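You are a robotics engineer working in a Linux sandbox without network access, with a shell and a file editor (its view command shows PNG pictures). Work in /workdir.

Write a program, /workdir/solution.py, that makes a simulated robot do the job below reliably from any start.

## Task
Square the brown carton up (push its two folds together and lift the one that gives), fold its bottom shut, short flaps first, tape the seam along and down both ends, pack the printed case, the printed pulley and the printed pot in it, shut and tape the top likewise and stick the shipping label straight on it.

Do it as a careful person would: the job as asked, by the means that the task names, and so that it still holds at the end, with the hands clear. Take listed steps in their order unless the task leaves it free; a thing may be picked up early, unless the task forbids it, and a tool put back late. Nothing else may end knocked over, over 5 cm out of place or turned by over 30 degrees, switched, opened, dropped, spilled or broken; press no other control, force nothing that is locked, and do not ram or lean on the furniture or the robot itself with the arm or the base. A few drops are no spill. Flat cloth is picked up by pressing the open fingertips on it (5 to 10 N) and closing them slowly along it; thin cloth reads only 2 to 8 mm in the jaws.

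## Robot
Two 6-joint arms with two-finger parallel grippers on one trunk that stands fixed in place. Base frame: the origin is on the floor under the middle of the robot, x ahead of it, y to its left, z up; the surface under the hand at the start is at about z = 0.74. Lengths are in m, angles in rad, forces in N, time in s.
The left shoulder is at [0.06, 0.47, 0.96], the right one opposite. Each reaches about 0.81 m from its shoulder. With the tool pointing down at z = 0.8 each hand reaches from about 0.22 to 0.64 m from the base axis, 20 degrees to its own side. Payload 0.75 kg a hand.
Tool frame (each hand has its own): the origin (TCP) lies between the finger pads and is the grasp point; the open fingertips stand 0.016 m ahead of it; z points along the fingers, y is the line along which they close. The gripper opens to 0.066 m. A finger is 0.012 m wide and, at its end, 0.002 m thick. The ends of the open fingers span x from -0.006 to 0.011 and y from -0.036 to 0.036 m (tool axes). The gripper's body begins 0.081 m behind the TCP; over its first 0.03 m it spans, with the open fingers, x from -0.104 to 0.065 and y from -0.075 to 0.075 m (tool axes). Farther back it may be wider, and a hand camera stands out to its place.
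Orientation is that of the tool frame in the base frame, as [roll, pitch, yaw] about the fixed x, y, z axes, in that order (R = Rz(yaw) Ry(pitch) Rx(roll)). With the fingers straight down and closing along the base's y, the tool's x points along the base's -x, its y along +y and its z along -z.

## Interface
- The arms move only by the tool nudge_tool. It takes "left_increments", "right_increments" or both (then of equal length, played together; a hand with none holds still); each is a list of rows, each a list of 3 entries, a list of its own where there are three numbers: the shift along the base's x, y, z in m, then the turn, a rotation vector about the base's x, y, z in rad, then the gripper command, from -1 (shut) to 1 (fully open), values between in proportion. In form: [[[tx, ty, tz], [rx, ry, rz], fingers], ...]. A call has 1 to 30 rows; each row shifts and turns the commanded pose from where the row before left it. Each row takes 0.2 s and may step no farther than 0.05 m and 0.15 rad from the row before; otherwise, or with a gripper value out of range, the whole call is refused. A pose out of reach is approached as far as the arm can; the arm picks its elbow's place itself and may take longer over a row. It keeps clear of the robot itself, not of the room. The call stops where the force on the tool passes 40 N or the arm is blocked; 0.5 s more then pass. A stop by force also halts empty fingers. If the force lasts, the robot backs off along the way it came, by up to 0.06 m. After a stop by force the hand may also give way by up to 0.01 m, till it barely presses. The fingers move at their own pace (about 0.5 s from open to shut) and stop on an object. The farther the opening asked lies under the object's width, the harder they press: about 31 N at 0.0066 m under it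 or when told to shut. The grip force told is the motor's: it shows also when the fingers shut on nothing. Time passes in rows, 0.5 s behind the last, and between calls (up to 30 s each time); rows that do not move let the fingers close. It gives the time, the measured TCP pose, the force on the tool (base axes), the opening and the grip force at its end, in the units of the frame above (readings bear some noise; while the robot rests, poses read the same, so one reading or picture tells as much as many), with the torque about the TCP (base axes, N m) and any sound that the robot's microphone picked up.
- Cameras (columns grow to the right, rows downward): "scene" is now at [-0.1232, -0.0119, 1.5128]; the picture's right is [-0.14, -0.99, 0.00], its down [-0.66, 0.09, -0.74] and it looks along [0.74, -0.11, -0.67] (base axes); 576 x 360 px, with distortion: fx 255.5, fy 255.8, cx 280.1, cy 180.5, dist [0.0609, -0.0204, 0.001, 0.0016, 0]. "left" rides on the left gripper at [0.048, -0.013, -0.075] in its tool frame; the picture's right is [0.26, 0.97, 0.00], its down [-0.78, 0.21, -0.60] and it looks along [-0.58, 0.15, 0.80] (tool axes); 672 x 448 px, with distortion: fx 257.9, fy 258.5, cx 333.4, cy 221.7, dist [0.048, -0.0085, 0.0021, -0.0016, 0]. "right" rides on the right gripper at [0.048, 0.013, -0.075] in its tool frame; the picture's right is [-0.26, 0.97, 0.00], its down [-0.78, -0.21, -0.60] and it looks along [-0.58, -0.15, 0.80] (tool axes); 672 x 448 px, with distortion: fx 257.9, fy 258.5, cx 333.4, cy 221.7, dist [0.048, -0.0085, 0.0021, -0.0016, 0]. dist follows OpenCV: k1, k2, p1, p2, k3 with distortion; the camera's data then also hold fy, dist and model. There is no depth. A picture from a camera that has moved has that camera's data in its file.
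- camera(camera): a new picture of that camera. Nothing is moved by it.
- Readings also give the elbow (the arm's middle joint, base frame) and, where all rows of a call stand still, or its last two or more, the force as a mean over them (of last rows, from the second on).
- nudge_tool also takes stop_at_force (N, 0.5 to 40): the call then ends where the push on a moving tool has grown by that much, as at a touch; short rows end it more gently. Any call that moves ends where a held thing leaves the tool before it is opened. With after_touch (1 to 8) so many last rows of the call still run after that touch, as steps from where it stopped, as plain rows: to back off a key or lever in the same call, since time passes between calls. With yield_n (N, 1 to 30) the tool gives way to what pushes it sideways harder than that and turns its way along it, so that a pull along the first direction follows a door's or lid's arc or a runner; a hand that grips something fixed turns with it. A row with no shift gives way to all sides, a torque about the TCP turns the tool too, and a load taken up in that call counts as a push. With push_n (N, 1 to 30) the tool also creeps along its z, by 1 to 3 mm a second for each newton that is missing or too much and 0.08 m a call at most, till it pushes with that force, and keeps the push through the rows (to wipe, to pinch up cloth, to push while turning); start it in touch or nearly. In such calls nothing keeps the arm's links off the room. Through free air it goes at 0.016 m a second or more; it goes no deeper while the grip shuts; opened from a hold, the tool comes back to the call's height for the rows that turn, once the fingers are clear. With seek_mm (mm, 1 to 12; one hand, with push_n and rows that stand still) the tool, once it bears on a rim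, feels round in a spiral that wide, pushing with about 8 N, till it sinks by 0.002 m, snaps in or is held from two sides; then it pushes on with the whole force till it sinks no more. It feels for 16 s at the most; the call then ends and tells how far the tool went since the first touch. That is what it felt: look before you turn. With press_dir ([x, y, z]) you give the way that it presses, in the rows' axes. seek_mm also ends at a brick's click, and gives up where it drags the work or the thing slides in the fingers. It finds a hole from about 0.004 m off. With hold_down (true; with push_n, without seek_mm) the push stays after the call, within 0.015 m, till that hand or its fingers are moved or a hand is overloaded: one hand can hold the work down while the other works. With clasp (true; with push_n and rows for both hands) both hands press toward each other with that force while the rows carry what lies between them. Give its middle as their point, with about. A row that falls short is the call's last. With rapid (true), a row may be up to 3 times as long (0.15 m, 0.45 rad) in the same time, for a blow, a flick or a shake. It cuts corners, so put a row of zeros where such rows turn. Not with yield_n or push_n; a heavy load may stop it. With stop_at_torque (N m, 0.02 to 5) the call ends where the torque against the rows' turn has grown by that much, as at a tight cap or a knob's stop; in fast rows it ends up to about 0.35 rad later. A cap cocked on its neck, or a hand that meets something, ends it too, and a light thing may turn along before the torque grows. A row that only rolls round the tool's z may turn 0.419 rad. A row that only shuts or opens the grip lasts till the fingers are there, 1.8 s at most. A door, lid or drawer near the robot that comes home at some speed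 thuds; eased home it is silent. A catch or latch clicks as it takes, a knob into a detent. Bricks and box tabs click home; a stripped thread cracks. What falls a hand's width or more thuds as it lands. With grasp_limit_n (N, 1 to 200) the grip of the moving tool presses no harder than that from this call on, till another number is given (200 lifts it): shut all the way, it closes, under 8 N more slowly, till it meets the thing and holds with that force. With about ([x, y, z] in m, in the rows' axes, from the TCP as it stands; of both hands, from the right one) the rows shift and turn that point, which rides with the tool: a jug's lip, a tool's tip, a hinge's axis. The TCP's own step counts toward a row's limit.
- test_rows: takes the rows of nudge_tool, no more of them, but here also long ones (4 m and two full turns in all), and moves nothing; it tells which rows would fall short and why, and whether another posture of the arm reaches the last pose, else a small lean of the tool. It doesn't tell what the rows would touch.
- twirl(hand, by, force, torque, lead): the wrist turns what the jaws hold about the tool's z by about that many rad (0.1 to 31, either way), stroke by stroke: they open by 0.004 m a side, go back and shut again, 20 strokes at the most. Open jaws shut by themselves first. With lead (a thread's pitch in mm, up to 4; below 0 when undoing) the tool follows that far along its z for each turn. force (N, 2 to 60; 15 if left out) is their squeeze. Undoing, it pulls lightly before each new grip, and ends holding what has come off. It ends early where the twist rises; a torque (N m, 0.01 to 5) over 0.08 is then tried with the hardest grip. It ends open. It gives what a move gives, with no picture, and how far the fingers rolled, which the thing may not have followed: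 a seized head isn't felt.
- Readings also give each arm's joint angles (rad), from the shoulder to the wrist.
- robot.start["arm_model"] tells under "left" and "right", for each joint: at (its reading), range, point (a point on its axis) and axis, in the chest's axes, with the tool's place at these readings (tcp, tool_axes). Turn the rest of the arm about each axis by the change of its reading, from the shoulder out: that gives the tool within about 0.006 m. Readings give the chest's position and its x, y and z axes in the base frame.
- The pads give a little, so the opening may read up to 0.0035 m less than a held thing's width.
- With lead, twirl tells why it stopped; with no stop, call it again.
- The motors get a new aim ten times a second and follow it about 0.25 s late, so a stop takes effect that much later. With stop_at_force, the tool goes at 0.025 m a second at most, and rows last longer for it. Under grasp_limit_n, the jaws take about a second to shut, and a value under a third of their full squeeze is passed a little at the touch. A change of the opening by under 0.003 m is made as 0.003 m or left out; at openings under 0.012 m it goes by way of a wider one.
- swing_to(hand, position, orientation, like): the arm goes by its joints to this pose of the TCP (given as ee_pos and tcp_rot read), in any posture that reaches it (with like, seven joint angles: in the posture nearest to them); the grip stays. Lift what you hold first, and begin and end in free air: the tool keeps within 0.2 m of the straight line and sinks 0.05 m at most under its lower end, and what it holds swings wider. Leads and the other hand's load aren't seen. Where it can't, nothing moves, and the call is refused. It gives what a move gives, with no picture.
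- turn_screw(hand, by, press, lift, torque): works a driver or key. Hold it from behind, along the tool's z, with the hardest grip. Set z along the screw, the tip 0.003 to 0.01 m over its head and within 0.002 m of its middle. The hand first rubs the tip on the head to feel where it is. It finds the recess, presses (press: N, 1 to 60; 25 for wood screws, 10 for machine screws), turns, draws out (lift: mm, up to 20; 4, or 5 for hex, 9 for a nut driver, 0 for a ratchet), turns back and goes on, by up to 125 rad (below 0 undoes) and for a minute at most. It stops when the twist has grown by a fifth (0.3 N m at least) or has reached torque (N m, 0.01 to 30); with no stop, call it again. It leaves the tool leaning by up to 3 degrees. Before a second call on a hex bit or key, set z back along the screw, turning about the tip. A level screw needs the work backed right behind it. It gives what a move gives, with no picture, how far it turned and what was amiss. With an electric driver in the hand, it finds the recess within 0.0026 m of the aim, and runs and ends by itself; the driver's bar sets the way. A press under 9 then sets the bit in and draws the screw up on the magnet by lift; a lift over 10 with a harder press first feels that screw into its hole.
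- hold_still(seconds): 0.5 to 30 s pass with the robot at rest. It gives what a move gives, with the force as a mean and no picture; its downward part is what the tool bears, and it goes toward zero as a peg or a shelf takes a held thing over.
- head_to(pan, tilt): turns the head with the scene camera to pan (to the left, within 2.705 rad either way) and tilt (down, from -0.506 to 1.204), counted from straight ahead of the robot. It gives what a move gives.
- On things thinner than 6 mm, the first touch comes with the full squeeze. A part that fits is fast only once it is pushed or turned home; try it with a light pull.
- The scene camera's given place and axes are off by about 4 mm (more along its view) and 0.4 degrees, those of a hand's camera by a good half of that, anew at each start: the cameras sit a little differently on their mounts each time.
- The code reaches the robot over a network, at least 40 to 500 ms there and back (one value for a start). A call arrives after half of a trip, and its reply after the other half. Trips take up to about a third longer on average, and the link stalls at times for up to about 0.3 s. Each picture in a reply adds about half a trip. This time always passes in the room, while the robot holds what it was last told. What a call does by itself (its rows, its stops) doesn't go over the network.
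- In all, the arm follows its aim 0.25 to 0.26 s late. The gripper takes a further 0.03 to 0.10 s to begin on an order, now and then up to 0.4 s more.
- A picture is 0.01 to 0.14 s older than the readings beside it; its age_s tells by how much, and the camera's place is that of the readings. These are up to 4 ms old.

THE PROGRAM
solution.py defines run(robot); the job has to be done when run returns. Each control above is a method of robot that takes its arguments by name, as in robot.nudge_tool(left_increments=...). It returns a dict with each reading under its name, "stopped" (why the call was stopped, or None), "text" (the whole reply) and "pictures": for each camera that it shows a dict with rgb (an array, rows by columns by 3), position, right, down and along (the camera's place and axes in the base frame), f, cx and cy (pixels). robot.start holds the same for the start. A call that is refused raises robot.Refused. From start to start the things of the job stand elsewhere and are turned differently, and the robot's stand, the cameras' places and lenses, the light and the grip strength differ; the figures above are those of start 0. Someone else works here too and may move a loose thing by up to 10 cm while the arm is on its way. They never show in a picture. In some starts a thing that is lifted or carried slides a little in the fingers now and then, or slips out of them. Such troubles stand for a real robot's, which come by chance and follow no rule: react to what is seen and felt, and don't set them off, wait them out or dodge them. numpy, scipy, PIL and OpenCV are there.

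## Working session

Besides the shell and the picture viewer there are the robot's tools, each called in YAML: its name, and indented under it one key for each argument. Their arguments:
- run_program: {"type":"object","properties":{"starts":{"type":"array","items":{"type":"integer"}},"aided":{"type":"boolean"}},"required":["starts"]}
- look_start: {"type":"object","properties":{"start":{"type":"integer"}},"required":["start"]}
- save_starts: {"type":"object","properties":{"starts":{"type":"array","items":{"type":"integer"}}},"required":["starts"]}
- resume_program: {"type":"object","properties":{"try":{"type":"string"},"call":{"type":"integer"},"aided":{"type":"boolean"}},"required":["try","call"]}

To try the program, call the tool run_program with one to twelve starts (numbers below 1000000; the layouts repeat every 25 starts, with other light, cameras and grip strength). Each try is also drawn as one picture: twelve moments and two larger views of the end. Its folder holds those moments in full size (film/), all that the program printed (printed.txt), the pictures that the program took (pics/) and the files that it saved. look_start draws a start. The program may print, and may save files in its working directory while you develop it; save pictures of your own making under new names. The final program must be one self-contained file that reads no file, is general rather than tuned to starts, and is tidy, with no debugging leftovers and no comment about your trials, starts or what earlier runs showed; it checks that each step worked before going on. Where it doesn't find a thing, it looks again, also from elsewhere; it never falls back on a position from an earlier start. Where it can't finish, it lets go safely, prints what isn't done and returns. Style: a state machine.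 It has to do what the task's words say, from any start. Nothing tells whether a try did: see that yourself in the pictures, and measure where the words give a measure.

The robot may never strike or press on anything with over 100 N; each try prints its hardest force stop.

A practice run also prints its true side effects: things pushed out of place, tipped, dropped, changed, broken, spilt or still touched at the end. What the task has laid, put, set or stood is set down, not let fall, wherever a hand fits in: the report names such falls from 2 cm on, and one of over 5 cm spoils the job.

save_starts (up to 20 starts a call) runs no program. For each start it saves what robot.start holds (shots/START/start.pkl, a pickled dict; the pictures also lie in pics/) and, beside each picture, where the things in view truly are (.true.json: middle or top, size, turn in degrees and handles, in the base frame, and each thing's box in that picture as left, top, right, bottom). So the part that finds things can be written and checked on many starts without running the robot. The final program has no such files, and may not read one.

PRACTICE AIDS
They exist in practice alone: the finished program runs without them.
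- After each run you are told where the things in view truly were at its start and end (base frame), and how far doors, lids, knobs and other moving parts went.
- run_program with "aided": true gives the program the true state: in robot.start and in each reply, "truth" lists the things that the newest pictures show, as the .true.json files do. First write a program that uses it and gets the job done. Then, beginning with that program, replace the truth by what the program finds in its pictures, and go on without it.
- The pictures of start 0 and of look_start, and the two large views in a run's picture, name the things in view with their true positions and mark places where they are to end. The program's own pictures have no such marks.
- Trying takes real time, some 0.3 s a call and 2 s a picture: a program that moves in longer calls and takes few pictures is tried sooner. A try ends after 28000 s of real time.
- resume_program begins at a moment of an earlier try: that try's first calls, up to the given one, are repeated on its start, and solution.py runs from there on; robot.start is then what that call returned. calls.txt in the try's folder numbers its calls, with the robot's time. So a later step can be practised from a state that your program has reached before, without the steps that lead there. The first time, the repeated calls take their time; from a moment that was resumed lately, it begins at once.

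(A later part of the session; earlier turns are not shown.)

```bash
cd /workdir; cat src/f_room.py src/g_paths.py src/h_job.py; cat dev/hooks.py dev/build.sh /tmp/x.py
```

```text
# ---------------------------------------------------------------- room to move

def corners(xs, ys, zs):
    return np.array(list(itertools.product(xs, ys, zs)), float)


# Points on the open gripper, in the tool's axes: fingers, rail, camera, motor and wrist.
GRIPPER = np.vstack([corners([0.004], [-0.034, 0.034], [0.016]),
                     corners([-0.009, 0.02], [-0.045, 0.045], [-0.022]),
                     corners([-0.022, 0.022], [-0.075, 0, 0.075], [-0.081, -0.125]),
                     corners([0.065], [-0.025, 0.025], [-0.067, -0.09]),
                     corners([-0.104], [-0.024, 0.024], [-0.105, -0.14]),
                     corners([-0.035, 0.035], [-0.035, 0.035], [-0.17, -0.23])])


class Room:
    """The things to keep clear of, as upright boxes."""

    def __init__(self):
        self.boxes = {}
        self.front = 0.0            # x of the table's front edge
        self.put("trunk", vec(-0.025, 0, 0), 0, (0.4, 1.2), 0.833)

    def put(self, name, middle, yaw, size, top):
        self.boxes[name] = vec(*middle[:2], 0), about_z(yaw), vec(size[0] / 2, size[1] / 2, top)

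    def clearance(self, points, shifts=np.zeros(3), but=()):
        """Least distance of the points from the boxes (up to 5 cm), for each shift of the points."""
        least = np.full(shifts.shape[:-1], 0.05)
        for name, (middle, R, half) in self.boxes.items():
            low = points[points[:, 2] < half[2] + 0.05]
            if name not in but and len(low):
                out = np.abs((low - middle) @ R + (shifts @ R)[..., None, :]) - half
                least = np.minimum(least, np.maximum(np.maximum(out[..., 0], out[..., 1]), out[..., 2]).min(-1))
        return least


def gripper_points(poses):
    return np.vstack([p + GRIPPER @ R.T for p, R in poses])


# ---------------------------------------------------------------- paths of the hands

def side(hand):
    return 1 if hand == "left" else -1


def from_shoulder(hand, point):
    return unit((point - vec(0.06, 0.47 * side(hand), 0)) * LEVEL)


def looking(place, target, roll):
    """Tool pose that puts the hand's camera at a place, with a point in the free part of its picture."""
    R = axes(target - place, -heading(roll)) @ about_y(rad(16))
    return place - R @ vec(0.048, 0, -0.075), R


def drag_paths(stops, height):
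    """Shut fingertips on the flat carton, as it goes through these places."""
    paths = {}
    for h in HANDS:
        points = [c.foot - 0.09 * side(h) * c.u + height * Z for c in stops]
        paths[h] = [tip_at(p, tilted(from_shoulder(h, p), np.clip(250 * (norm(
            (p - vec(0.06, 0.47 * side(h), 0)) * LEVEL) - 0.47), 12, 45))) for p in points]
    return paths


def opened(carton, slide, shear=90):
    """The lying carton at a stage of its opening. It slides to the right, which makes room on its left."""
    along = [slide * np.interp(s, (20, 80), (0, 1)) + 0.075 * np.cos(rad(s)) for s in (carton.shear, shear)]
    return carton.but(place=carton.centre + (along[1] - along[0]) * carton.u, shear=shear)


def fold_poses(carton, slide, shear, gap=0.0, lift=0.0):
    """Open fingers at the two folds of the opening carton, so far off them and over them.

    The flat carton gives only if it is pushed at the height of its creases. Later the right fingers'
    sides bear on their fold from above, so that they can go on alone once the walls stand upright.
    """
    u, a = carton.u, rad(shear)
    left_fold = opened(carton, slide, shear).foot - (0.11 + 0.075 * np.cos(a)) * u
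    right_fold = left_fold + (0.22 + 0.15 * np.cos(a) + 0.002 * np.sin(a)) * u + (0.0027 + 0.153 * np.sin(a)) * Z
    lean = np.interp(shear, (45, 85), (20, 44))
    depth = np.interp(shear, (25, 45, 85), (0, 0.008, 0.014))
    return {"left": tip_at(left_fold - gap * u + (lift + 0.01 * np.sin(rad(lean))) * Z,
                           tilted(u, lean), vec(-0.001, 0, 0.016)),
            "right": tip_at(right_fold + gap * u + lift * Z, tilted(-u, np.interp(shear, (20, 45, 85), (24, 5, -12))),
                            vec(-0.001 - 0.21 * depth, 0, 0.016 - depth))}


def opening(carton, slide):
    """The shapes that the carton takes, and the paths of the hands, until it can be stood up."""
    shears = [carton.shear] + [s for s in (20, 45, 65, 85, 110, 135) if s > carton.shear]
    stages = [(carton.shear, 0.025, 0.09), (carton.shear, 0.025)] + [(s,) for s in shears]
    poses = [fold_poses(carton, slide, *stage) for stage in stages]
    tube = opened(carton, slide)
    return ([opened(carton, slide, shear) for shear in shears],
            [("left", [pose["left"] for pose in poses[:-2]]), ("right", [pose["right"] for pose in poses]),
             ("left", stand_path(tube, tube)[:4])])


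def stand_frames(tube, goal):
    """Middle and axes of the carton while it is lifted and turned bottom up."""
    frames = []
    for angle, height in ((0, 0.0785), (16, 0.135), (35, 0.18), (60, 0.18), (92, 0.16), (92, 0.12)):
        f = np.clip((angle - 16) / 74, 0, 1)
        frames.append((tube.foot + (goal.foot - tube.foot) * f + height * Z,
                       about_z(wrap(goal.yaw - tube.yaw) * f) @ turn(tube.u, -rad(angle)) @ tube.R))
    return frames


def stand_path(tube, goal):
    """The left hand takes the upper bottom flap of the lying carton, and stands the carton up by it."""
    a = rad(50)
    held = axes(vec(np.sin(a), np.cos(a), 0), vec(np.cos(a), -np.sin(a), 0))
    grasp = vec(0, -0.098, 0.0768)
    path = [tip_at(middle + R @ grasp, R @ held, vec(0.004, 0, 0.008)) for middle, R in stand_frames(tube, goal)]
    path[0] = tip_at(tube.centre + tube.R @ grasp, path[1][1], vec(0.004, 0, 0.008))
    back = -0.075 * tube.R @ held[:, 2]
    return [shifted(path[0], back + 0.08 * Z), shifted(path[0], back + 0.012 * Z)] + path


# ---------------------------------------------------------------- the job

# Camera place, the point on the table it looks at (y toward the hand's own side), and roll.
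SURVEY = (((0.30, 0.38, 1.08), (0.42, 0.36), 0.0), ((0.44, 0.38, 1.05), (0.55, 0.32), -0.3),
          ((0.44, 0.24, 1.08), (0.44, 0.34), 0.8), ((0.48, 0.32, 1.06), (0.50, 0.18), -1.3),
          ((0.47, 0.17, 1.06), (0.62, 0.08), -0.4), ((0.41, 0.12, 1.06), (0.45, -0.12), -1.3),
          ((0.28, 0.14, 1.07), (0.38, 0.10), 0.1), ((0.30, 0.24, 1.10), (0.55, 0.16), -0.1))


class Job:
    def __init__(self, robot):
        self.body = Body(robot)
        self.room = Room()
        self.carton = None
        self.parts = {}
        self.gun = self.label = None
        self.station = Carton((0.395, -0.075), rad(-40), -1)

    def rest_posture(self, hand):
        pose = vec(0.33, 0.45 * side(hand), 1.16), tilted(X, 25)
        return self.body.arms[hand].solve(pose, 1)

    def rest(self, *hands):
        self.body.go(**{h: self.rest_posture(h) for h in hands or HANDS})

    def survey(self):
        body = self.body
        for h in HANDS:
            body.swing(h, self.rest_posture(h))
        body.take(body.robot.head_to(pan=0, tilt=0.85))
        views = []
        for stops in zip(SURVEY, SURVEY[4:] + SURVEY[:4]):
            body.go(**{h: looking(vec(*place) * (1, side(h), 1), vec(x, y * side(h), TABLE), roll * side(h))
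                       for h, (place, (x, y), roll) in zip(HANDS, stops)})
            views += [(h, body.picture(h)) for h in HANDS]
        self.rest()
        scene = body.picture("scene")
        for camera in HANDS + ("scene",):
            body.gains[camera] = balance([view for h, view in views + [("scene", scene)] if h == camera])
        counts = calibrate(body.arms, views)
        rough, strength = find_flat_carton(scene)
        self.carton, fine = locate([view for _, view in views], rough, 0.018, 3)
        R = about_z(self.carton.yaw - rough.yaw)
        body.head = scene.p, scene.R = self.carton.centre + R @ (scene.p - rough.centre), R @ scene.R
        self.note("survey", counts, strength, fine, self.carton.centre - rough.centre)
        self.room.front, back = table_limits(scene)
        self.room.put("leaflet", vec(back + 0.1, 0, 0), 0, (0.2, 1.2), 1.0)
        self.note_things(scene)
        return "place_flat"

    def note_things(self, scene):
        self.gun = find_gun(scene)
        self.parts = {name: find_part(scene, name) for name in PART_SIZES}
        self.label = find_feeder(scene)[:2]
        middle, yaw = self.gun
        self.room.put("gun handle", middle + about_z(yaw) @ HANDLE, yaw, (0.125, 0.03), TABLE + 0.045)
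        self.room.put("gun roll", middle + about_z(yaw) @ HUB, yaw, (0.1, 0.1), TABLE + 0.058)
        self.room.put("gun roller", middle + about_z(yaw) @ ROLLER, yaw, (0.04, 0.04), TABLE + 0.058)
        middle, yaw = self.label
        self.room.put("feeder", middle + 0.026 * heading(yaw), yaw, (0.12, 0.12), FEEDER_TOP)
        self.room.put("label", middle, yaw, LABEL_SIZE, FEEDER_TOP)
        row = [place for place, _ in self.parts.values()]
        self.room.put("board", np.mean(row, 0), bearing(row[0] - row[2]), (0.3, 0.13), PART_FOOT)
        for name, (middle, yaw) in self.parts.items():
            self.room.put(name, middle, yaw, PART_SIZES[name], PART_FOOT + PART_SIZES[name][2])

    def reach(self, moves):
        """1 if the arms can follow these (hand, path) pairs with ease, below 0 if not at all."""
        least = 1.0
        for hand, path in moves:
            if least > 0:
                least = min(least, self.body.best_posture(hand, path)[0] / 0.15)
        return least

    def choose_place(self, plans, cost, check=None):
        """The best place for a piece of work: (score, carton, option), or None.

        plans holds (carton, option, plan); plan(carton, option) gives the shapes that the carton
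        will take and the (hand, path) pairs. Each is tried all over the table.
        """
        shifts = grid(vec(0.45, -0.045, 0), X, Y, (0.24, 0.33), 0.01).reshape(-1, 3)
        found = []
        for carton, option, plan in plans:
            shapes, moves = plan(carton, option)
            points = np.vstack([c.edges(0.04)[0] for c in shapes] + [gripper_points(path) for _, path in moves])
            away = np.vstack([shifts - carton.foot * LEVEL, np.zeros(3)])
            room = np.minimum(self.room.clearance(points, away) / 0.015,
                              (min(c.centre[0] for c in shapes) + away[:, 0] - self.room.front) / 0.05 - 1)
            for shift, ease in zip(away, np.minimum(room, 1)):
                if ease > -0.5:
                    place = carton.centre + shift
                    found.append((ease, cost(place, carton.yaw, option), place, carton, option, plan))
        best = None
        for ease, price, place, carton, option, plan in sorted(found, key=lambda f: f[1] - f[0])[:1500]:
            if best and ease - price <= best[0]:
                break
            carton = carton.but(place=place)
            ease = min(ease, self.reach(plan(carton, option)[1]))
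            if check and (not best or ease - price > best[0]):
                ease = min(ease, check(carton))
            if ease > -0.5 and (not best or ease - price > best[0]):
                best = ease - price, carton, option
        return best

    def plan_opening(self):
        """Where to open the carton, and how far to slide it meanwhile."""
        now = self.carton

        def cost(place, yaw, slide):
            way = norm(place - now.centre) + 0.15 * abs(wrap(yaw - now.yaw))
            return 3 * way + 0.1 * (way > 0) + abs(slide - 0.1)

        yaws = [now.yaw] + list(rad(np.arange(-125, -80, 6)))
        return self.choose_place([(now.but(yaw=yaw), slide, opening) for yaw in yaws for slide in (0.07, 0.1, 0.13)],
                                 cost, lambda flat: self.drag_way(flat)[1])

    def drag_way(self, goal):
        """The places that the flat carton passes on its way to a goal, and the ease of that way."""
        now = self.carton
        if norm(goal.centre - now.centre) < 1e-6 and goal.yaw == now.yaw:
            return [], 1
        ways = []
        for aside in (np.zeros(3), -0.03 * X, 0.04 * Y - 0.02 * X, 0.04 * Y, -0.03 * Y):
            stops = [now.but(place=now.centre + (goal.centre - now.centre) * f + aside * min(1, 4 * f, 4 - 4 * f),
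                             yaw=now.yaw + wrap(goal.yaw - now.yaw) * f) for f in np.linspace(0, 1, 9)]
            ease = min(1, self.room.clearance(np.vstack([c.outline() for c in stops[1:]])) / 0.01 + 0.7)
            ways.append((stops, min(ease, self.reach(drag_paths(stops, 0.012).items())) if ease > 0 else ease))
            if ways[-1][1] >= 1:
                break
        return strongest(ways)

    def see_carton(self, guess=None, reach=0.03, swing=10, shears=(0,)):
        carton, strength = locate([self.body.picture("scene")], guess or self.carton, reach, swing, shears)
        self.note("see", carton, strength)
        self.carton = carton
        return carton

    def place_flat(self):
        body = self.body
        _, goal, self.slide = self.plan_opening()
        stops = self.drag_way(goal)[0]
        self.note("goal", goal, self.slide)
        if not stops:
            return "open_up"
        above, on = drag_paths(stops, 0.04), drag_paths(stops, 0.003)
        body.go(grip=dict(left=-1, right=-1), **{h: [shifted(above[h][0], 0.06 * Z)] + on[h] for h in HANDS})
        body.move(**{h: above[h][0] for h in HANDS})
        body.settle(*HANDS)
        body.move(**{h: on[h][0] for h in HANDS}, step=0.012)
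        body.move(**on, step=0.012)
        body.move(**{h: [above[h][-1], shifted(above[h][-1], 0.1 * Z + 0.08 * side(h) * Y)] for h in HANDS})
        self.see_carton(goal)
        return "open_up"

    def open_up(self):
        """Pushes the folds together, lifts the right one, and goes well past square, for the card springs back."""
        body, u = self.body, self.carton.u
        carton = self.carton.but(place=self.carton.centre - 0.012 * u)
        rise = dict(left=0.0, right=0.0)

        def poses(hand, *stages):
            return [shifted(fold_poses(carton, self.slide, *stage)[hand], rise[hand] * Z) for stage in stages]

        def height(hand, stage):
            return (body.where(hand)[0] - poses(hand, stage)[0][0])[2]

        def span():
            (p, R), (q, S) = map(body.where, HANDS)
            return norm(p + R @ TIP - q - S @ TIP)

        now = carton.shear
        body.go(grip=dict(left=0.2, right=0.2), **dict(opening(carton, self.slide)[1][:2]))
        body.move(left=poses("left", (now, 0, 0.025)), right=poses("right", (now, 0.04, 0.025)))
        body.settle(*HANDS)
        body.move(left=poses("left", (now, 0, 0.004)), right=poses("right", (now, 0.04)), step=0.006)
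        body.touch(*HANDS[:1 + (now < 8)])
        rise["left"] = height("left", (now,))
        feel(self, "touch")
        if now < 8:
            rise["right"] = height("right", (now,)) + 0.004
            print(rise)
            for gap in (0.03, 0.022, 0.014):
                body.move(right=poses("right", (now, gap)), step=0.005)
                arm = body.arms["right"]
                feel(self, gap, ["right"])
                arm.trim = arm.trim + 0.6 * (arm.goal - arm.q) * (gap > 0.02)
        body.move(right=poses("right", (now, -0.004)), step=0.008)
        feel(self, "in")
        if now < 15:
            for force in (11, 14, 17):
                body.press(left=5 * u - 2 * Z, right=-force * u)
                flat = span()
                feel(self, "press")
                body.move(right=poses("right", (10,), (20,)) + [shifted(
                    poses("right", (30,))[0], -self.slide / 6 * u)], step=0.008, push=dict(right=(2 - force) * u))
                feel(self, flat - span())
                if flat - span() > 0.006:
                    break
                body.move(right=poses("right", (5,)), step=0.015)
            else:
                raise Failed("the carton does not give")
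        rise["left"] += 0.001
        body.move(left=poses("left", (30,)), right=poses("right", (30,)), push=dict(left=7 * u))
        for shear, force, down in ((45, 7, 1), (65, 5, 1), (85, 4, 3)):
            if shear > now:
                body.move(**{h: poses(h, (shear,)) for h in HANDS}, step=0.012,
                          push=dict(left=(force + 2) * u, right=-force * u - down * Z))
                feel(self, shear)
        body.move(left=poses("left", (85, 0.03, 0.015), (85, 0.1, 0.1)), push=dict(left=0 * u))
        feel(self, "away")
        for shear in (100, 115, 125, 135):
            body.move(right=poses("right", (shear,)), step=0.012, push=dict(right=-2 * u - 3 * Z))
            feel(self, shear, ["right"])
        body.move(right=poses("right", (120,), (105,), (90,), (80, 0.01), (80, 0.03, 0.1)), step=0.015,
                  push=dict(right=0 * u))
        feel(self, "off", ["right"])
        self.rest()
        self.see_carton(opened(carton, self.slide, 85), 0.05, 12, (-20, -10, 0, 10))
        return "stand_up"

    def note(self, *what):
        pass

# ======== development hooks (not part of the final program)
import pickle, os, time
from PIL import Image
np.set_printoptions(precision=3, suppress=True, linewidth=200)
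class Spy:
    def __init__(s, robot, n=0):
        s.r=robot; s.start=robot.start; s.n=n; s.Refused=robot.Refused; s.T={}; s.seen=set(); s.last=robot.start; s.note(robot.start)
    def note(s,r):
        for t in r.get('truth',[]) or []: s.T[t['name'].replace('brown carton ','')]=t
        if r.get('truth') is not None: s.seen={t['name'].replace('brown carton ','') for t in r['truth']}
        if 'left_ee_pos' in r: s.last=r
    def __getattr__(s,name):
        f=getattr(s.r,name)
        def call(**k):
            try: r=f(**k)
            except s.Refused as e: print('  REFUSED',name,e); raise
            s.n+=1; s.note(r)
            for l in r['text'].split('\n'):
                if name!='camera' and l and not l.startswith(('left_','right_','time_s','chest','head pan','left joints','right joints','stopped in','stops so far')): print(f'  #{s.n}>>',l[:200])
            if name=='camera':
                c=k['camera']; p=r['pictures'][c]; f_=f'{s.n:03d}_{c[0]}'
                Image.fromarray(p['rgb']).save(f_+'.png')
                pickle.dump(dict(pic=p,truth=r.get('truth'),T=s.T,r={k:v for k,v in s.last.items() if k not in('pictures','truth','text','arm_model')}),open(f_+'.pkl','wb'))
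            return r
        return call
def true_carton(T,seen=None):
    """centre, R, shear"""
    S={k:v for k,v in T.items() if seen is None or k in seen}
    th=S['left wall']['now'] if 'left wall' in S else 180-S['back wall']['now'] if 'back wall' in S else S['right wall']['now'] if 'right wall' in S else 90
    e=vec(np.cos(rad(th)),0,np.sin(rad(th))); P=[];Q=[];D=[];E=[]; f=-0.075*e
    M={'front':(f,0.0505,-X),'back':(f+0.15*e,0.0505,X),'left':(f+0.075*e-0.11*X,0.0465,e),'right':(f+0.075*e+0.11*X,0.0465,-e)}
    for s_,(p,hv,ax) in M.items():
        for n,sg in (('bottom',-1),('top',1)):
            t=S.get(f'{s_} {n} flap')
            if t: P.append(p+sg*hv*Y); Q.append(t['pivot']); D.append(-sg*ax); E.append(t['axis'])
    if len(P)<2: return None
    for n in ('left wall','back wall'):
        if n in S: D.append(-Y); E.append(S[n]['axis'])
    P,Q,D,E=map(np.array,(P,Q,D,E))
    R=Rotation.align_vectors(np.vstack([Q-Q.mean(0),0.05*E]),np.vstack([P-P.mean(0),0.05*D]))[0].as_matrix()
    return Q.mean(0)-R@P.mean(0),R,th
def mm(v): return (1e3*np.asarray(v)).round().astype(int)
START=int(os.getcwd().split('start')[-1].split('_')[0]) if 'start' in os.getcwd() else -1
def fmt(x):
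    if isinstance(x,(float,np.floating)): return f'{x:.3g}'
    if isinstance(x,np.ndarray): return str(mm(x))
    if isinstance(x,Carton): return f'C{mm(x.centre)[:2]}y{deg(x.yaw):.0f}s{x.shear:.0f}'
    return str(x)
def truth_line(j):
    r=j.body.robot; t=true_carton(r.T,r.seen)
    if not t: return ''
    c,R,th=t; o=f' T:{mm(c)} y{deg(bearing(R[:,0])):.0f} s{th:.0f} u_z{R[2,0]:.2f} v_z{R[2,1]:.2f}'
    for n in ('bottom','top'):
        a=[r.T[k]['now'] if k in r.seen else None for k in [f'{s} {n} flap' for s in('left','right','front','back')]]
        if any(x and abs(x)>4 for x in a): o+=' '+n[0].upper()+'/'.join('?' if x is None else f'{x:.0f}' for x in a)
    return o
def note(j,*what):
    b=j.body; print(f'#{b.robot.n}',*map(fmt,what),truth_line(j) if what[-1] is not None else '')
Job.note=note
def feel(j,tag,hs=HANDS):
    b=j.body; j.note(tag,*[f'{h[0]}:lag{mm(b.lag(h))} F{b.force(h).round().astype(int)}' for h in hs])
_picture=Body.picture
def picture(b,camera):
    v=_picture(b,camera); f=f'{b.robot.n:03d}_{camera[0]}.pkl'; d=pickle.load(open(f,'rb')); d['pose']=v.p,v.R; d['gains']=b.gains.get(camera,1.0); pickle.dump(d,open(f,'wb')); return v
Body.picture=picture
def checkpoint(j,state):
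    r=j.body.robot; j.body.robot=None; pickle.dump((state,r.n,r.T,dump(j)),open(f'ck_{r.n}.pkl','wb')); j.body.robot=r; print(f'== #{r.n} t={r.last["time_s"]:.0f} {state}')
def dump(o):
    if type(o).__name__ in ('Job','Body','Arm','Room','Carton','View'): return ('obj',type(o).__name__,dump(o.__dict__))
    if isinstance(o,dict): return {k:dump(v) for k,v in o.items() if k not in('truth','arm_model')}
    if isinstance(o,(list,tuple)): return type(o)(dump(v) for v in o)
    return o
def undump(o):
    if isinstance(o,tuple) and len(o)==3 and isinstance(o[0],str) and o[0]=='obj':
        x=object.__new__(globals()[o[1]]); x.__dict__.update(undump(o[2])); return x
    if isinstance(o,dict): return {k:undump(v) for k,v in o.items()}
    if isinstance(o,(list,tuple)): return type(o)(undump(v) for v in o)
    return o
def begin(robot,resume=None):
    spy=Spy(robot); j=Job(spy); state='survey'
    if resume:
        state,spy.n,T,d=pickle.load(open(f'/workdir/runs/{resume[0]}/ck_{resume[1]}.pkl','rb')); spy.T={**T,**spy.T}
        old=undump(d)
        for h,a in old.body.arms.items():
            for k,v in j.body.arms[h].__dict__.items():
                if k not in a.__dict__ or (k=='load' and not isinstance(a.load,tuple)): setattr(a,k,v)
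        pass; old.body.robot=spy; j.body.__dict__.update(old.body.__dict__); old.body=j.body; j.__dict__.update(old.__dict__)
    return j,state
def steps(j,state,until=None):
    while state and state!=until:
        state=getattr(j,state)(); checkpoint(j,state)
    return state
_take=Body.take
def take(b,reply):
    _take(b,reply)
    with open('log.pkl','ab') as f:
        for h,a in b.arms.items():
            if a.sent is not None and not reply.get('stopped'): pickle.dump((h,a.sent,a.q-a.offset,reply[h+'_ft_force'],reply[h+'_moment'],a.way),f)
Body.take=take
#!/bin/bash
cd /workdir; cat src/*.py dev/hooks.py "$@" > solution.py; python3 -m py_compile solution.py
def run(robot):
    j,st=begin(robot,('067_start%d'%START,{1:37,9:38,20:29,11:37}[START])); steps(j,st,'stand_up')
```

```bash
cd /workdir; cat dev/st.py; cat dev/off.py dev/geo.py; cat /tmp/t8.py
```

```text
exec(open('/workdir/dev/xlib.py').read())
TIP=A(0.004,0,0.016)
def cframe(b):
    """true carton frame: centre of the tube, columns u v w; theta"""
    S={k:b.T[k] for k in b.seen if k in b.T}
    th=b.T['left wall']['now'] if 'left wall' in S else 180-b.T['back wall']['now'] if 'back wall' in S else b.T['right wall']['now'] if 'right wall' in S else 90
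    e=A(np.cos(rad(th)),0,np.sin(rad(th))); P=[];Q=[];D=[];E=[]
    M={'front':(-0.075*e,0.0505,-X),'back':(0.075*e,0.0505,X),'left':(-0.11*X,0.0465,e),'right':(0.11*X,0.0465,-e)}
    for s_,(p,hv,ax) in M.items():
        for n,sg in (('bottom',-1),('top',1)):
            t=S.get(f'{s_} {n} flap')
            if t: P.append(p+sg*hv*Y); Q.append(t['pivot']); D.append(-sg*ax); E.append(t['axis'])
    if len(P)<2: print('  !! no frame'); return b.v['cf']
    for n in ('left wall','back wall'):
        if n in S: D.append(-Y); E.append(S[n]['axis'])
    P,Q,D,E=map(np.array,(P,Q,D,E))
    R=Rot.align_vectors(np.vstack([Q-Q.mean(0),0.05*E]),np.vstack([P-P.mean(0),0.05*D]))[0].as_matrix()
    b.v['cf']=(Q.mean(0)-R@P.mean(0),R,th); return b.v['cf']
def show(b,tag=''):
    c,R,th=cframe(b)
    fl=' '.join(n[0].upper()+':'+'/'.join((f"{b.T[k]['now']:.0f}" if k in b.seen else '?') for k in [f'{s} {n} flap' for s in('left','right','front','back')]) for n in('bottom','top'))
    F=' '.join(str(np.round(b.r[h+'_ft_force']).astype(int)) for h in H if h+'_ft_force' in b.r)
    print(f" #{b.n} {tag} th={th:.0f} c={c.round(3)} u={R[:,0].round(2)} v={R[:,1].round(2)} {fl} {F}")
def hand(tip,R,pt=TIP): return (np.array(tip)-R@pt,R)
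def sync(b,*hs):
    for h in hs or H: b.cmd[h]=(b.pose(h)[0],b.cmd[h][1])
    b.save()
def fork(d,t,side):
    z=d*np.sin(t)-Z*np.cos(t); return frame(z,x=side)
def clasp_pose(c,Rc,s,psi,beta,at=(0,0),gap=0.0,half=0.034):
    """s=-1 left wall. Fingertip line at angle psi in the (v,w) plane; beta tilts about that line."""
    u,v,w=Rc.T; n=-s*u; y=np.cos(psi)*v+np.sin(psi)*w; m=np.cross(u,y)
    z=n*np.cos(beta)-m*np.sin(beta); R=frame(z,x=-m)
    lead=A(0.004-0.005*np.sign(beta)*min(1,abs(beta)/0.2),0,0.016)
    return hand(c+s*(0.1135+gap)*u+at[0]*v+at[1]*w,R,lead)
def wr(b,h): 
    q=b.q(h); return f"{h[0]}q{q.round(1)}"
FL=np.diag([-1.,-1,1])
def flip(P):
    p,R=P; return (p+R@A(0.008,0,0),R@FL)
def margin(K,Q):
    return min((Q-K.lim[:,0]).min(),(K.lim[:,1]-Q).min(),Q[:,2].min()-0.55,np.abs(Q[:,4]).min())
def dense(path):
    out=[path[0]]
    for (p,R),(p1,R1) in zip(path,path[1:]):
        a=rv(R1@R.T); n=int(max(np.linalg.norm(p1-p)/0.05,np.linalg.norm(a)/0.2))+1
        out+=[(p+(p1-p)*i/n,Rot.from_rotvec(a*i/n).as_matrix()@R) for i in range(1,n+1)]
    return out
def pick(b,h,path,verbose=True):
    K=b.K[h]; best=None; q0=b.q(h); path=dense(path)
    for q in iks(K,*path[0]):
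        e,Q=track(K,path,q); m=margin(K,Q) if e<1e-3 else -1-e
        sc=min(m,0.3)*20-np.abs(q-q0)[3:].sum()*0.3-(q[4]*q0[4]<0)
        if best is None or sc>best[0]: best=(sc,q,m,Q[-1])
    if best is None: print('  !! no IK',h,path[0][0]); return None
    if verbose or best[2]<0.1: print(f'  pick {h} m={best[2]:.2f} q={best[1].round(1)}->{best[3].round(1)}')
    return best[1]
def enter(b,g=None,quiet=True,**paths):
    W={}; Qs={}
    for h,path in paths.items():
        Qs[h]=q=pick(b,h,path,False); W[h]=b.route(h,*path[0],q)
    n=max(len(w) for w in W.values())
    for h in W: W[h]=W[h]+[W[h][-1]]*(n-len(W[h]))
    b.move(**W,g=g,quiet=quiet,check=False)
    for h in W:
        if Qs[h] is not None and np.abs(b.q(h)-Qs[h]).max()>0.25: print('  !! posture',h,b.q(h).round(2),Qs[h].round(2))
CREASE=[(-0.035,0.06),(0.0,0.055),(0.03,0.042),(0.04,0.012),(0.034,-0.03)]
def crease(c,Rc,s,e,Rt,dw=0.0,pts=CREASE):
    """inner fingertip over the short flap of side s at end e"""
    u,v,w=Rc.T; inner=A(0.004,-s*np.sign(Rt[:,1]@u)*0.034,0.016)
    return [hand(c+s*(0.11-d)*u+e*(0.0465+h)*v+dw*w,Rt,inner) for d,h in pts]
def bias(b,h,pose,n=1):
    b.move(**{h:pose},quiet=True)
    d=pose[0]-b.pose(h)[0]; b.move(**{h:(pose[0]+d,pose[1])},quiet=True); return d
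def sh(P,d): return [(p+d,R) for p,R in P]

def pick(b,h,path,verbose=True):
    K=b.K[h]; best=None; q0=b.q(h); path=dense(path)
    for q in iks(K,*path[0]):
        e,Q=track(K,path,q); m=margin(K,Q) if e<1e-3 else -1-e
        sc=min(m,0.3)*20-np.abs(q-q0)[3:].sum()*0.15-(q[4]*q0[4]<0)
        if best is None or sc>best[0]: best=(sc,q,m,Q[-1])
    if best is None: raise SystemExit(f'no IK {h} {path[0][0]}')
    if verbose or best[2]<0.1: print(f'  pick {h} m={best[2]:.2f} q={best[1].round(1)}->{best[3].round(1)}')
    return best[1]
def enter(b,g=None,quiet=True,**paths):
    W={}; Qs={}
    for h,path in paths.items():
        Qs[h]=q=pick(b,h,path,False)
        if q[4]*b.q(h)[4]<0: b.swing(h,*path[0],q); W[h]=[path[0]]
        else: W[h]=b.route(h,*path[0],q)
    n=max(len(w) for w in W.values())
    for h in W: W[h]=W[h]+[W[h][-1]]*(n-len(W[h]))
    b.move(**W,g=g,quiet=quiet,check=False)
    for h in W:
        if np.abs(b.q(h)-Qs[h]).max()>0.35: print('  !! posture',h,b.q(h).round(2),Qs[h].round(2)); raise Abort
class Abort(Exception): pass
def carry(b,c,d,a,n,F=5):
    r=rows(d,n,b.g['right'],a); ab=c-b.pose('right')[0]
    x=b.raw(left_increments=r,right_increments=r,push_n=F,clasp=True,about=[float(t) for t in ab])
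    Ra=Rot.from_rotvec(a).as_matrix()
    for h in H: b.cmd[h]=(b.pose(h)[0],Ra@b.cmd[h][1])
    b.save()
    for l in x['text'].split('\n'):
        if l and not l.startswith(('left_','right_','time_s','chest','head pan','left joints','right joints','stopped in','stops so far')): print('  >>',l)
def flat(R):
    u=unit(R[:,0]*A(1,1,0)); v=R[:,1]
    v=np.sign(v[2])*Z if abs(v[2])>0.7 else np.sign(v@np.cross(Z,u))*np.cross(Z,u)
    return np.column_stack([u,v,np.cross(u,v)])
S={'left':-1,'right':1}
def kpinch(c,Rc,s,az=rad(45),uu=0.065,depth=0.022,e=-1,ws=1,back=0.0,cam=1):
    u,v,w=Rc.T; z=-e*v*np.cos(az)-s*u*np.sin(az); x=cam*(s*u*np.cos(az)-e*v*np.sin(az))
    R=frame(z,x=x)
    return hand(c+s*uu*u+e*(0.126-depth)*v+ws*0.0768*w-back*z,R,A(0.004,0,0.008))
GRIP=A(-0.06,-0.016,0)
def gunpose(roller,t,lean,tilt=rad(41),side=0.0):
    """tool pose with the roller's centre at a point, the handle leaning ahead by lean"""
    G=rot(t,side)@gunframe(t,-Z,-lean)
    return (roller+G@(GRIP-ROLLER),G@tool_in_gun(tilt))
def best(b,h,path):
    K=b.K[h]; path=dense(path); o=[]
    for q in iks(K,*path[0]):
        e,Q=track(K,path,q)
        if e<1e-3: o.append((float(round(margin(K,Q),2)),q.round(1),Q[-1].round(1)))
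    return max(o,key=lambda x:x[0]) if o else None
def lying(yaw): u=A(np.cos(yaw),np.sin(yaw),0); return np.column_stack([u,np.cross(Z,u),Z])
def yawof(R): return np.arctan2(R[1,0],R[0,0])
def tipup(c,R,c1,yaw1,k,z):
    f=min(k,90)/90; p=c+(c1-c)*f; p[2]=z
    return p,Rz((yaw1-yawof(R))*f)@rot(R[:,0],-rad(k))@R
TIPUP=((0,0.8185),(0,0.87),(30,0.92),(60,0.92),(92,0.90),(92,0.86))
def standing(yaw,e=-1):
    """e=-1: bottom up"""
    u=A(np.cos(yaw),np.sin(yaw),0); return np.column_stack([u,e*Z,np.cross(u,e*Z)])
CR=[(-0.03,0.062),(0.0,0.06),(0.026,0.048),(0.04,0.025),(0.042,0.0),(0.035,-0.03)]
def crease2(top,u,s,out,lean,cam,pts=CR):
    """top: middle of the short hinges' plane. lean toward n=Z x u (positive) ; cam: side of the camera along n"""
    n=np.cross(Z,u); z=unit(-Z-s*u*np.tan(out)-n*np.tan(lean)); y=np.cross(z,n); R=frame(z,y=y*np.sign(np.cross(y,z)@n*cam))
    inner=A(0.004,-s*np.sign(R[:,1]@u)*0.034,0.016)
    return [hand(top+s*(0.11-d)*u+h*Z,R,inner) for d,h in pts]
def expect(b,*a,**k): pass
DRY=False
def gframe(b):
    G=b.T['red tape gun']; c=A(*G['centre']); d=A(*G['handles'][0])-c
    R0=b.pose('right')[1]@tool_in_gun(rad(41)).T
    R1=Rot.align_vectors([unit(d),0.01*R0[:,2]],[unit([-0.094,-0.016,0]),0.01*Z])[0].as_matrix()
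    C=[rot(d,a)@R1 for a in rad(np.arange(-40,40,0.5))]
    k=np.argmin([abs(deg(np.arccos(R[2,2]))-G['tilt'])+0.03*abs(i*0.5-40) for i,R in enumerate(C)])
    return c,C[k]
def gshow(b,tag=''):
    if DRY: print(' #',b.n,tag); return
    c,Rc,th=cframe(b); o=f' #{b.n} {tag}'
    if 'red tape gun' in b.seen:
        g,G=gframe(b); t=-unit(Rc[:,0]*A(1,1,0))*b.v.get('dir',1); n=np.cross(Z,t); top=c+0.054*Z
        r=g+G@ROLLER-top; p,R=b.pose('right'); gi=G.T@R[:,2]
        o+=f" roller t,n,z={(1e3*A(r@t,r@n,r[2])).round(0)} lean={deg(np.arctan2(-G[:,0]@t,-G[2,0])):.0f} side={deg(np.arcsin(G[2,2])):.0f} yaw={deg(np.arcsin(G[:,2]@t)):.0f} tilt={deg(np.arctan2(gi[0],-gi[2])):.0f} grip={(1e3*G.T@(p-g)).round(0)}"
    fl='/'.join((f"{b.T[k]['now']:.0f}" if k in b.seen else '?') for k in [f"{s} {b.v.get('end','bottom')} flap" for s in('left','right','front','back')])
    F=' '.join(str(np.round(b.r[h+'_ft_force']).astype(int)) for h in H if h+'_ft_force' in b.r)
    print(o,f'c={c.round(3)} y={deg(yawof(Rc)):.0f} {fl} {F}',[b.T[k] for k in b.seen if 'tape' in k and 'gun' not in k] or '')
    if 'red tape gun' in b.seen: return A(r@t,r@n,r[2])
LONG=[(-0.025,0.062),(0.0,0.06),(0.025,0.052),(0.043,0.035),(0.052,0.015),(0.053,-0.004)]
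def gunpose(roller,t,lean,tilt=rad(90),side=0.0,grip=-0.094,fl=False):
    G=rot(t,side)@gunframe(t,-Z,-lean); R=G@tool_in_gun(tilt)
    return (roller+G@(A(grip,-0.016,0)-ROLLER),R@FL if fl else R)
def az(a): return A(np.cos(a),np.sin(a),0)
def gframe(b):
    G=b.T['red tape gun']; c=A(*G['centre']); d=A(*G['handles'][0])-c
    Rt=b.pose('right')[1]@(FL if b.v.get('fl') else np.eye(3)); gy=Rt[:,1]
    R1=Rot.align_vectors([unit(d),0.01*gy],[unit([-0.094,-0.016,0]),0.01*Y])[0].as_matrix()
    C=[rot(d,a)@R1 for a in rad(np.arange(-20,20,0.5))]
    k=np.argmin([abs(deg(np.arccos(R[2,2]))-G['tilt'])+0.03*abs(i*0.5-20) for i,R in enumerate(C)])
    return c,C[k]
def gunpick(b,tau=40):
    G=b.T['red tape gun']; a=rad(G['yaw']); d=az(a); p=A(*G['handles'][0])+0.035*d; p[2]=0.766
    q1=np.arctan2(p[1]+0.47,p[0]-0.06); a=min(a,q1-rad(8)); d=az(a); Rg=T(-d,0); b.v['fl']=True; b.v['gun0']=(p,a)
    q=b.K['right'].ik(p+0.12*Z,Rg,A(q1,0.2,1.6,0,1.4,-2.9))[0]
    b.move(right=b.route('right',p+0.12*Z,Rg,q),g={'right':1},quiet=True)
    dr=bias(b,'right',(p+0.045*Z,Rg)); b.move(right=(p+dr,Rg),v=0.012); b.move(g={'right':-1})
    P=[(p+0.2*np.sin(rad(f))*Z-0.0005*f*d,rot(np.cross(Z,d),rad(max(0,f-tau)))@Rg) for f in (10,25,tau,50,60,70)]
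    b.move(right=P,v=0.012,quiet=True); b.move(right=(P[-1][0]+0.1*Z,None),v=0.02,quiet=True)
def turn_to(b,h,pose,a):
    """reach the pose by a turn of about a round the vertical"""
    p0,R0=b.cmd[h]; p1,R1=pose; e=rv(Rz(-a)@R1@R0.T); n=12
    return [(p0+(p1-p0)*(i/n)**2,Rz(a*i/n)@Rot.from_rotvec(e*i/n).as_matrix()@R0) for i in range(1,n+1)]
def gcal(b,cam='scene',tag='',extra=()):
    b.snap(*extra,cam); o=gshow(b,tag)
    if DRY:
        if 'GT' in b.v: return
    g,G=gframe(b); p,R=b.cmd['right']; b.v['GT']=(R.T@(g+G@ROLLER-p),R.T@G); b.save(); return o
def seam(b):
    c,R,th=b.v['cf']; u=flat(R)[:,0]; t=-u*b.v.get('dir',1); return c*A(1,1,0)+0.92*Z,t,np.cross(Z,t)
def GP(b,x,z,lean,nn=0,side=0):
    top,t,n=seam(b); G=rot(t,rad(side))@gunframe(t,-Z,-rad(lean)); R=G@b.v['GT'][1].T
    return (top+x*t+z*Z+nn*n-R@b.v['GT'][0],R)
import glob,pickle,sys,time,os
for f in sorted(glob.glob('/workdir/src/*.py')): exec(compile(open(f).read(),f,'exec'))
np.set_printoptions(precision=2,suppress=True,linewidth=200)
def mm(v): return (1e3*np.asarray(v)).round(1)
MODEL=pickle.load(open('/workdir/shots/0/start.pkl','rb'))['arm_model']
def mkarms():
    A={h:Arm(h,MODEL[h],vec(0,0,0.96)) for h in HANDS}
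    for a in A.values(): a.goal=a.q=np.zeros(6)
    return A
def loadview(f,arms=None):
    d=pickle.load(open(f,'rb')); v=View(d['pic'],d.get('gains',1.0)); v.T=d['T']; v.truth={t['name'].replace('brown carton ',''):t for t in d['truth'] or []}; v.file=f; v.reply=d['r']
    h={'l':'left','r':'right','s':'scene'}[f[-5]]
    if h!='scene':
        a=(arms or mkarms())[h]; v.joints=np.array(d['r'][h+'_joint angles'])[Arm.JOINTS]*a.signs
    if 'pose' in d: v.p,v.R=d['pose']
    return h,v
def hsv(v): return cv2.cvtColor(v.rgb,cv2.COLOR_RGB2HSV)
def true_carton(T,seen=None):
    """centre, R, shear"""
    S={k:v for k,v in T.items() if seen is None or k in seen}
    th=S['left wall']['now'] if 'left wall' in S else 180-S['back wall']['now'] if 'back wall' in S else S['right wall']['now'] if 'right wall' in S else 90
    e=vec(np.cos(rad(th)),0,np.sin(rad(th))); P=[];Q=[];D=[];E=[]; f=-0.075*e
    M={'front':(f,0.0505,-X),'back':(f+0.15*e,0.0505,X),'left':(f+0.075*e-0.11*X,0.0465,e),'right':(f+0.075*e+0.11*X,0.0465,-e)}
    for s_,(p,hv,ax) in M.items():
        for n,sg in (('bottom',-1),('top',1)):
            t=S.get(f'{s_} {n} flap')
            if t: P.append(p+sg*hv*Y); Q.append(t['pivot']); D.append(-sg*ax); E.append(t['axis'])
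    if len(P)<2: return None
    for n in ('left wall','back wall'):
        if n in S: D.append(-Y); E.append(S[n]['axis'])
    P,Q,D,E=map(np.array,(P,Q,D,E))
    R=Rotation.align_vectors(np.vstack([Q-Q.mean(0),0.05*E]),np.vstack([P-P.mean(0),0.05*D]))[0].as_matrix()
    return Q.mean(0)-R@P.mean(0),R,th
def overlay(v,c,scale=3,box=None,im=None):
    pts,_=c.edges(0.006); pts=pts[~c.hides(pts,v.p)]
    if im is None: im=cv2.resize(v.rgb,None,fx=scale,fy=scale,interpolation=cv2.INTER_CUBIC)
    for p in (v.project(pts)+0.5)*scale-0.5: cv2.circle(im,(int(round(p[0])),int(round(p[1]))),1,(0,255,255),-1)
    return im if box is None else im[box[1]*scale:box[3]*scale,box[0]*scale:box[2]*scale]
class FakeRobot:
    start=pickle.load(open('/workdir/shots/0/start.pkl','rb'))
def layout_job(k):
    L=pickle.load(open('/workdir/dev/L.pkl','rb'))[k]; T=L['T']; j=Job(FakeRobot()); c,R,th=true_carton(T)
    j.carton=Carton(c,bearing(R[:,0]),0,2); j.room.front,back=L['lim']; j.room.put("leaflet", vec(back + 0.1, 0, 0), 0, (0.2, 1.2), 1.0)
    g=L['gun'] or (vec(0.42,-0.34,0.769),0.0)
    if 'red tape gun' in T: g=vec(*T['red tape gun']['centre']),rad(T['red tape gun']['yaw'])
    t=T['shipping label']; G=globals(); old=G['find_gun'],G['find_part'],G['find_feeder']
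    G['find_gun']=lambda v:g; G['find_part']=lambda v,n:(vec(*T['printed '+n]['centre']),rad(T['printed '+n]['yaw'])); G['find_feeder']=lambda v:(vec(*t['centre']),rad(t['yaw']+90),1)
    j.note_things(None); G['find_gun'],G['find_part'],G['find_feeder']=old
    for h in HANDS: j.body.arms[h].goal=j.rest_posture(h)
    return j
def gridbox(x,y,z,step=0.008):
    ax=[np.linspace(a,b_,max(2,int(abs(b_-a)/step)+2)) for a,b_ in (x,y,z)]
    G=np.stack(np.meshgrid(*ax,indexing='ij'),-1); m=np.ones(G.shape[:3],bool); m[1:-1,1:-1,1:-1]=False
    return G[m]
def gripper(half):
    P={}
    for n,s in (('f+',1),('f-',-1)):
        L=[]
        for z in np.arange(0.016,-0.082,-0.006):
            f=min(1,(0.016-z)/0.076)
            L+=[(x,s*(half+y),z) for x in np.linspace(-0.001-0.016*f,0.009+0.023*f,4) for y in (0,0.002+0.02*f)]
        L=np.array(L); P[n]=L[L[:,2]<-0.012]; P['t'+n[1]]=L[L[:,2]>=-0.012]
    P['rail']=gridbox((-0.02,0.022),(-0.075,0.075),(-0.125,-0.081))
    P['cam']=gridbox((0.03,0.065),(-0.022,0.022),(-0.09,-0.067))
    P['block']=np.vstack([gridbox((-0.104,-0.06),(-0.024,0.024),(-0.14,-0.105)),gridbox((-0.06,-0.02),(-0.015,0.015),(-0.16,-0.125))])
    P['wrist']=gridbox((-0.03,0.03),(-0.03,0.03),(-0.23,-0.125))
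    return P
def panels(c,Rc,bot=(0,0,0,0),top=(0,0,0,0)):
    """square carton; flap angles left,right,front,back in degrees -> name:(centre,R,half)"""
    u,v,w=Rc.T; B={}; t=0.00175
    for i,(n,out,along,d,hl,hv) in enumerate((('L',-u,w,0.11,0.075,0.0465),('R',u,w,0.11,0.075,0.0465),('F',-w,u,0.075,0.11,0.0505),('K',w,u,0.075,0.11,0.0505))):
        B[n+'W']=(c+out*(d+t),np.column_stack([along,v,out]),A(hl,hv,t))
        for e,sg,an in (('B',-1,bot),('T',1,top)):
            a=rad(an[i]); f=sg*v*np.cos(a)-out*np.sin(a); o=out*np.cos(a)+sg*v*np.sin(a)
            B[n+e+'F']=(c+out*d+sg*hv*v+0.03775*f+t*o,np.column_stack([along,f,o]),A(hl-0.003,0.03775,t))
    B['table']=(A(0.6,0,0.69),np.eye(3),A(0.4,1,0.05)); B['plat']=(A(-0.2,0,0.633),np.eye(3),A(0.375,0.7,0.2))
    return B
def sdist(P,box):
    c,R,h=box; q=np.abs((P-c)@R)-h
    return (np.linalg.norm(np.maximum(q,0),axis=1)+np.minimum(q.max(1),0)).min()
def clear(pose,half,B,lim=0.012,extra=None):
    p,R=pose; o=[]; G=gripper(half)
    if extra: G.update(extra)
    for n,P in G.items():
        W=P@R.T+p
        for k,bx in B.items():
            d=sdist(W,bx)
            if d<lim: o.append(f'{n}|{k}:{1e3*d:.0f}')
    return ' '.join(o)
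class Fake:
    def __init__(s,k=1):
        m=pickle.load(open(f'/workdir/shots/{k}/start.pkl','rb'))['arm_model']; s.K={h:Kin(m[h],A(0,0,0.96)) for h in H}
    def q(s,h): return A(0.7,0.2,1.6,0,1.2,0.5)
exec(open('/workdir/dev/off.py').read())
for k in map(int,sys.argv[1:] or range(25)):
    j=layout_job(k); t=time.time(); r=j.plan_opening()
    if not r: print(k,'none',time.time()-t); continue
    e,f,s=r; print(k,round(time.time()-t,1),round(e,2),j.carton.centre[:2],round(deg(j.carton.yaw)),'->',mm(f.centre-j.carton.centre)[:2].round(),round(deg(f.yaw)),s)
```

```bash
cd /workdir; ls runs/068_start20 runs/068_start20/film; tail -15 runs/068_start20/calls.txt; cat runs/068_start20/printed.txt | tail -30; ls runs | tail -30; cat start0/pics/000_scene.json | head -50
```

```text
runs/068_start20:
059_s.pkl
059_s.png
calls.txt
ck_59.pkl
film
film.png
log.pkl
pics
printed.txt
solution.py

runs/068_start20/film:
00_0s.png
01_16s.png
02_22s.png
03_35s.png
04_41s.png
05_51s.png
06_56s.png
07_67s.png
08_72s.png
09_87s.png
10_93s.png
11_94s.png
45 65.7 s nudge_tool
46 67.2 s nudge_tool
47 70.2 s nudge_tool
48 71.0 s nudge_tool
49 72.4 s nudge_tool
50 73.7 s nudge_tool
51 75.0 s nudge_tool
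52 76.9 s nudge_tool
53 78.4 s nudge_tool
54 79.9 s nudge_tool
55 81.2 s nudge_tool
56 82.5 s nudge_tool
57 87.0 s nudge_tool
58 93.2 s nudge_tool
59 93.4 s camera
#41 touch l:lag[ 4 -2 11] F[-8  7  8] r:lag[1 2 4] F[-12 -11  25]  T:[411 -82 747] y-108 s2 u_z0.01 v_z-0.00
{'left': np.float64(-0.0002615468755358119), 'right': np.float64(7.343607389986503e-05)}
#42 0.03 r:lag[-2  1 -1] F[ 0  0 -6]  T:[411 -82 747] y-108 s2 u_z0.01 v_z-0.00
#43 0.022 r:lag[1 0 1] F[-6 -4  4]  T:[411 -82 747] y-108 s2 u_z0.01 v_z-0.00
#44 0.014 r:lag[ 3 -2 -1] F[-6 -4  4]  T:[411 -82 747] y-108 s2 u_z0.01 v_z-0.00
#45 in l:lag[ 7  0 12] F[-6  8 12] r:lag[ 3 -8 -1] F[ -8 -16  12]  T:[416 -71 747] y-108 s2 u_z0.00 v_z-0.00
#46 press l:lag[10  2 11] F[-6 17 12] r:lag[ 5 -5 -1] F[-11 -23   9]  T:[418 -69 747] y-108 s2 u_z0.00 v_z-0.00
#47 0.0132 l:lag[10  2 11] F[-4 15 10] r:lag[5 2 4] F[ -3 -13  -3]  T:[422 -59 784] y-108 s32 u_z0.00 v_z-0.00
#49 45 l:lag[6 3 5] F[-9 24  2] r:lag[ 5 -1  4] F[-10 -16   7]  T:[410 -89 800] y-108 s46 u_z-0.03 v_z-0.00
#50 65 l:lag[6 5 4] F[7 9 2] r:lag[5 0 6] F[ -8 -13  11]  T:[406 -99 815] y-108 s65 u_z-0.04 v_z0.00
#51 85 l:lag[3 0 6] F[1 9 3] r:lag[ 5  2 11] F[ -5 -10  16]  T:[ 404 -101  825] y-108 s88 u_z-0.06 v_z-0.00
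#52 away l:lag[-1  0  1] F[12 -7 -5] r:lag[ 5  3 10] F[-7 -7 14]  T:[400 -99 819] y-106 s85 u_z-0.00 v_z-0.00
#53 100 r:lag[ 4  5 11] F[-3 -6 14]  T:[406 -80 817] y-106 s101 u_z-0.00 v_z0.00
#54 115 r:lag[ 3  6 11] F[-3 -3 11]  T:[411 -62 811] y-106 s116 u_z-0.00 v_z0.00
#55 125 r:lag[0 3 1] F[-8 -8  3]  T:[410 -61 798] y-106 s133 u_z-0.00 v_z-0.00
#56 135 r:lag[ 3 -2 13] F[-13 -16  15]  T:[419 -48 796] y-107 s135 u_z-0.00 v_z0.00
#57 off r:lag[ 2 -1 -2] F[ 0  1 -6]  T:[ 388 -142  818] y-107 s81 u_z0.00 v_z-0.00
#59 see C[ 388 -144]y-107s84 0.525  T:[ 388 -143  819] y-107 s81 u_z-0.01 v_z0.01
== #59 t=93 stand_up
057_start1
057_start2
057_start3
058_start1
058_start2
058_start3
059_start13
059_start4
059_start6
059_start8
060_start1
060_start11
060_start17
060_start20
060_start9
061_start1
062_start1
063_start1
064_start1
064_start9
065_start1
066_start1
066_start20
066_start9
067_start1
067_start11
067_start20
067_start9
068_start20
069_start11
{"position": [-0.1232, -0.0119, 1.5128], "right": [-0.1417, -0.9899, 0.0], "down": [-0.6605, 0.0945, -0.7449], "along": [0.7374, -0.1056, -0.6672], "f": 255.5, "cx": 280.1, "cy": 180.5, "fy": 255.8, "dist": [0.0609, -0.0204, 0.001, 0.0016, 0], "model": "radial", "age_s": 0.029}
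```

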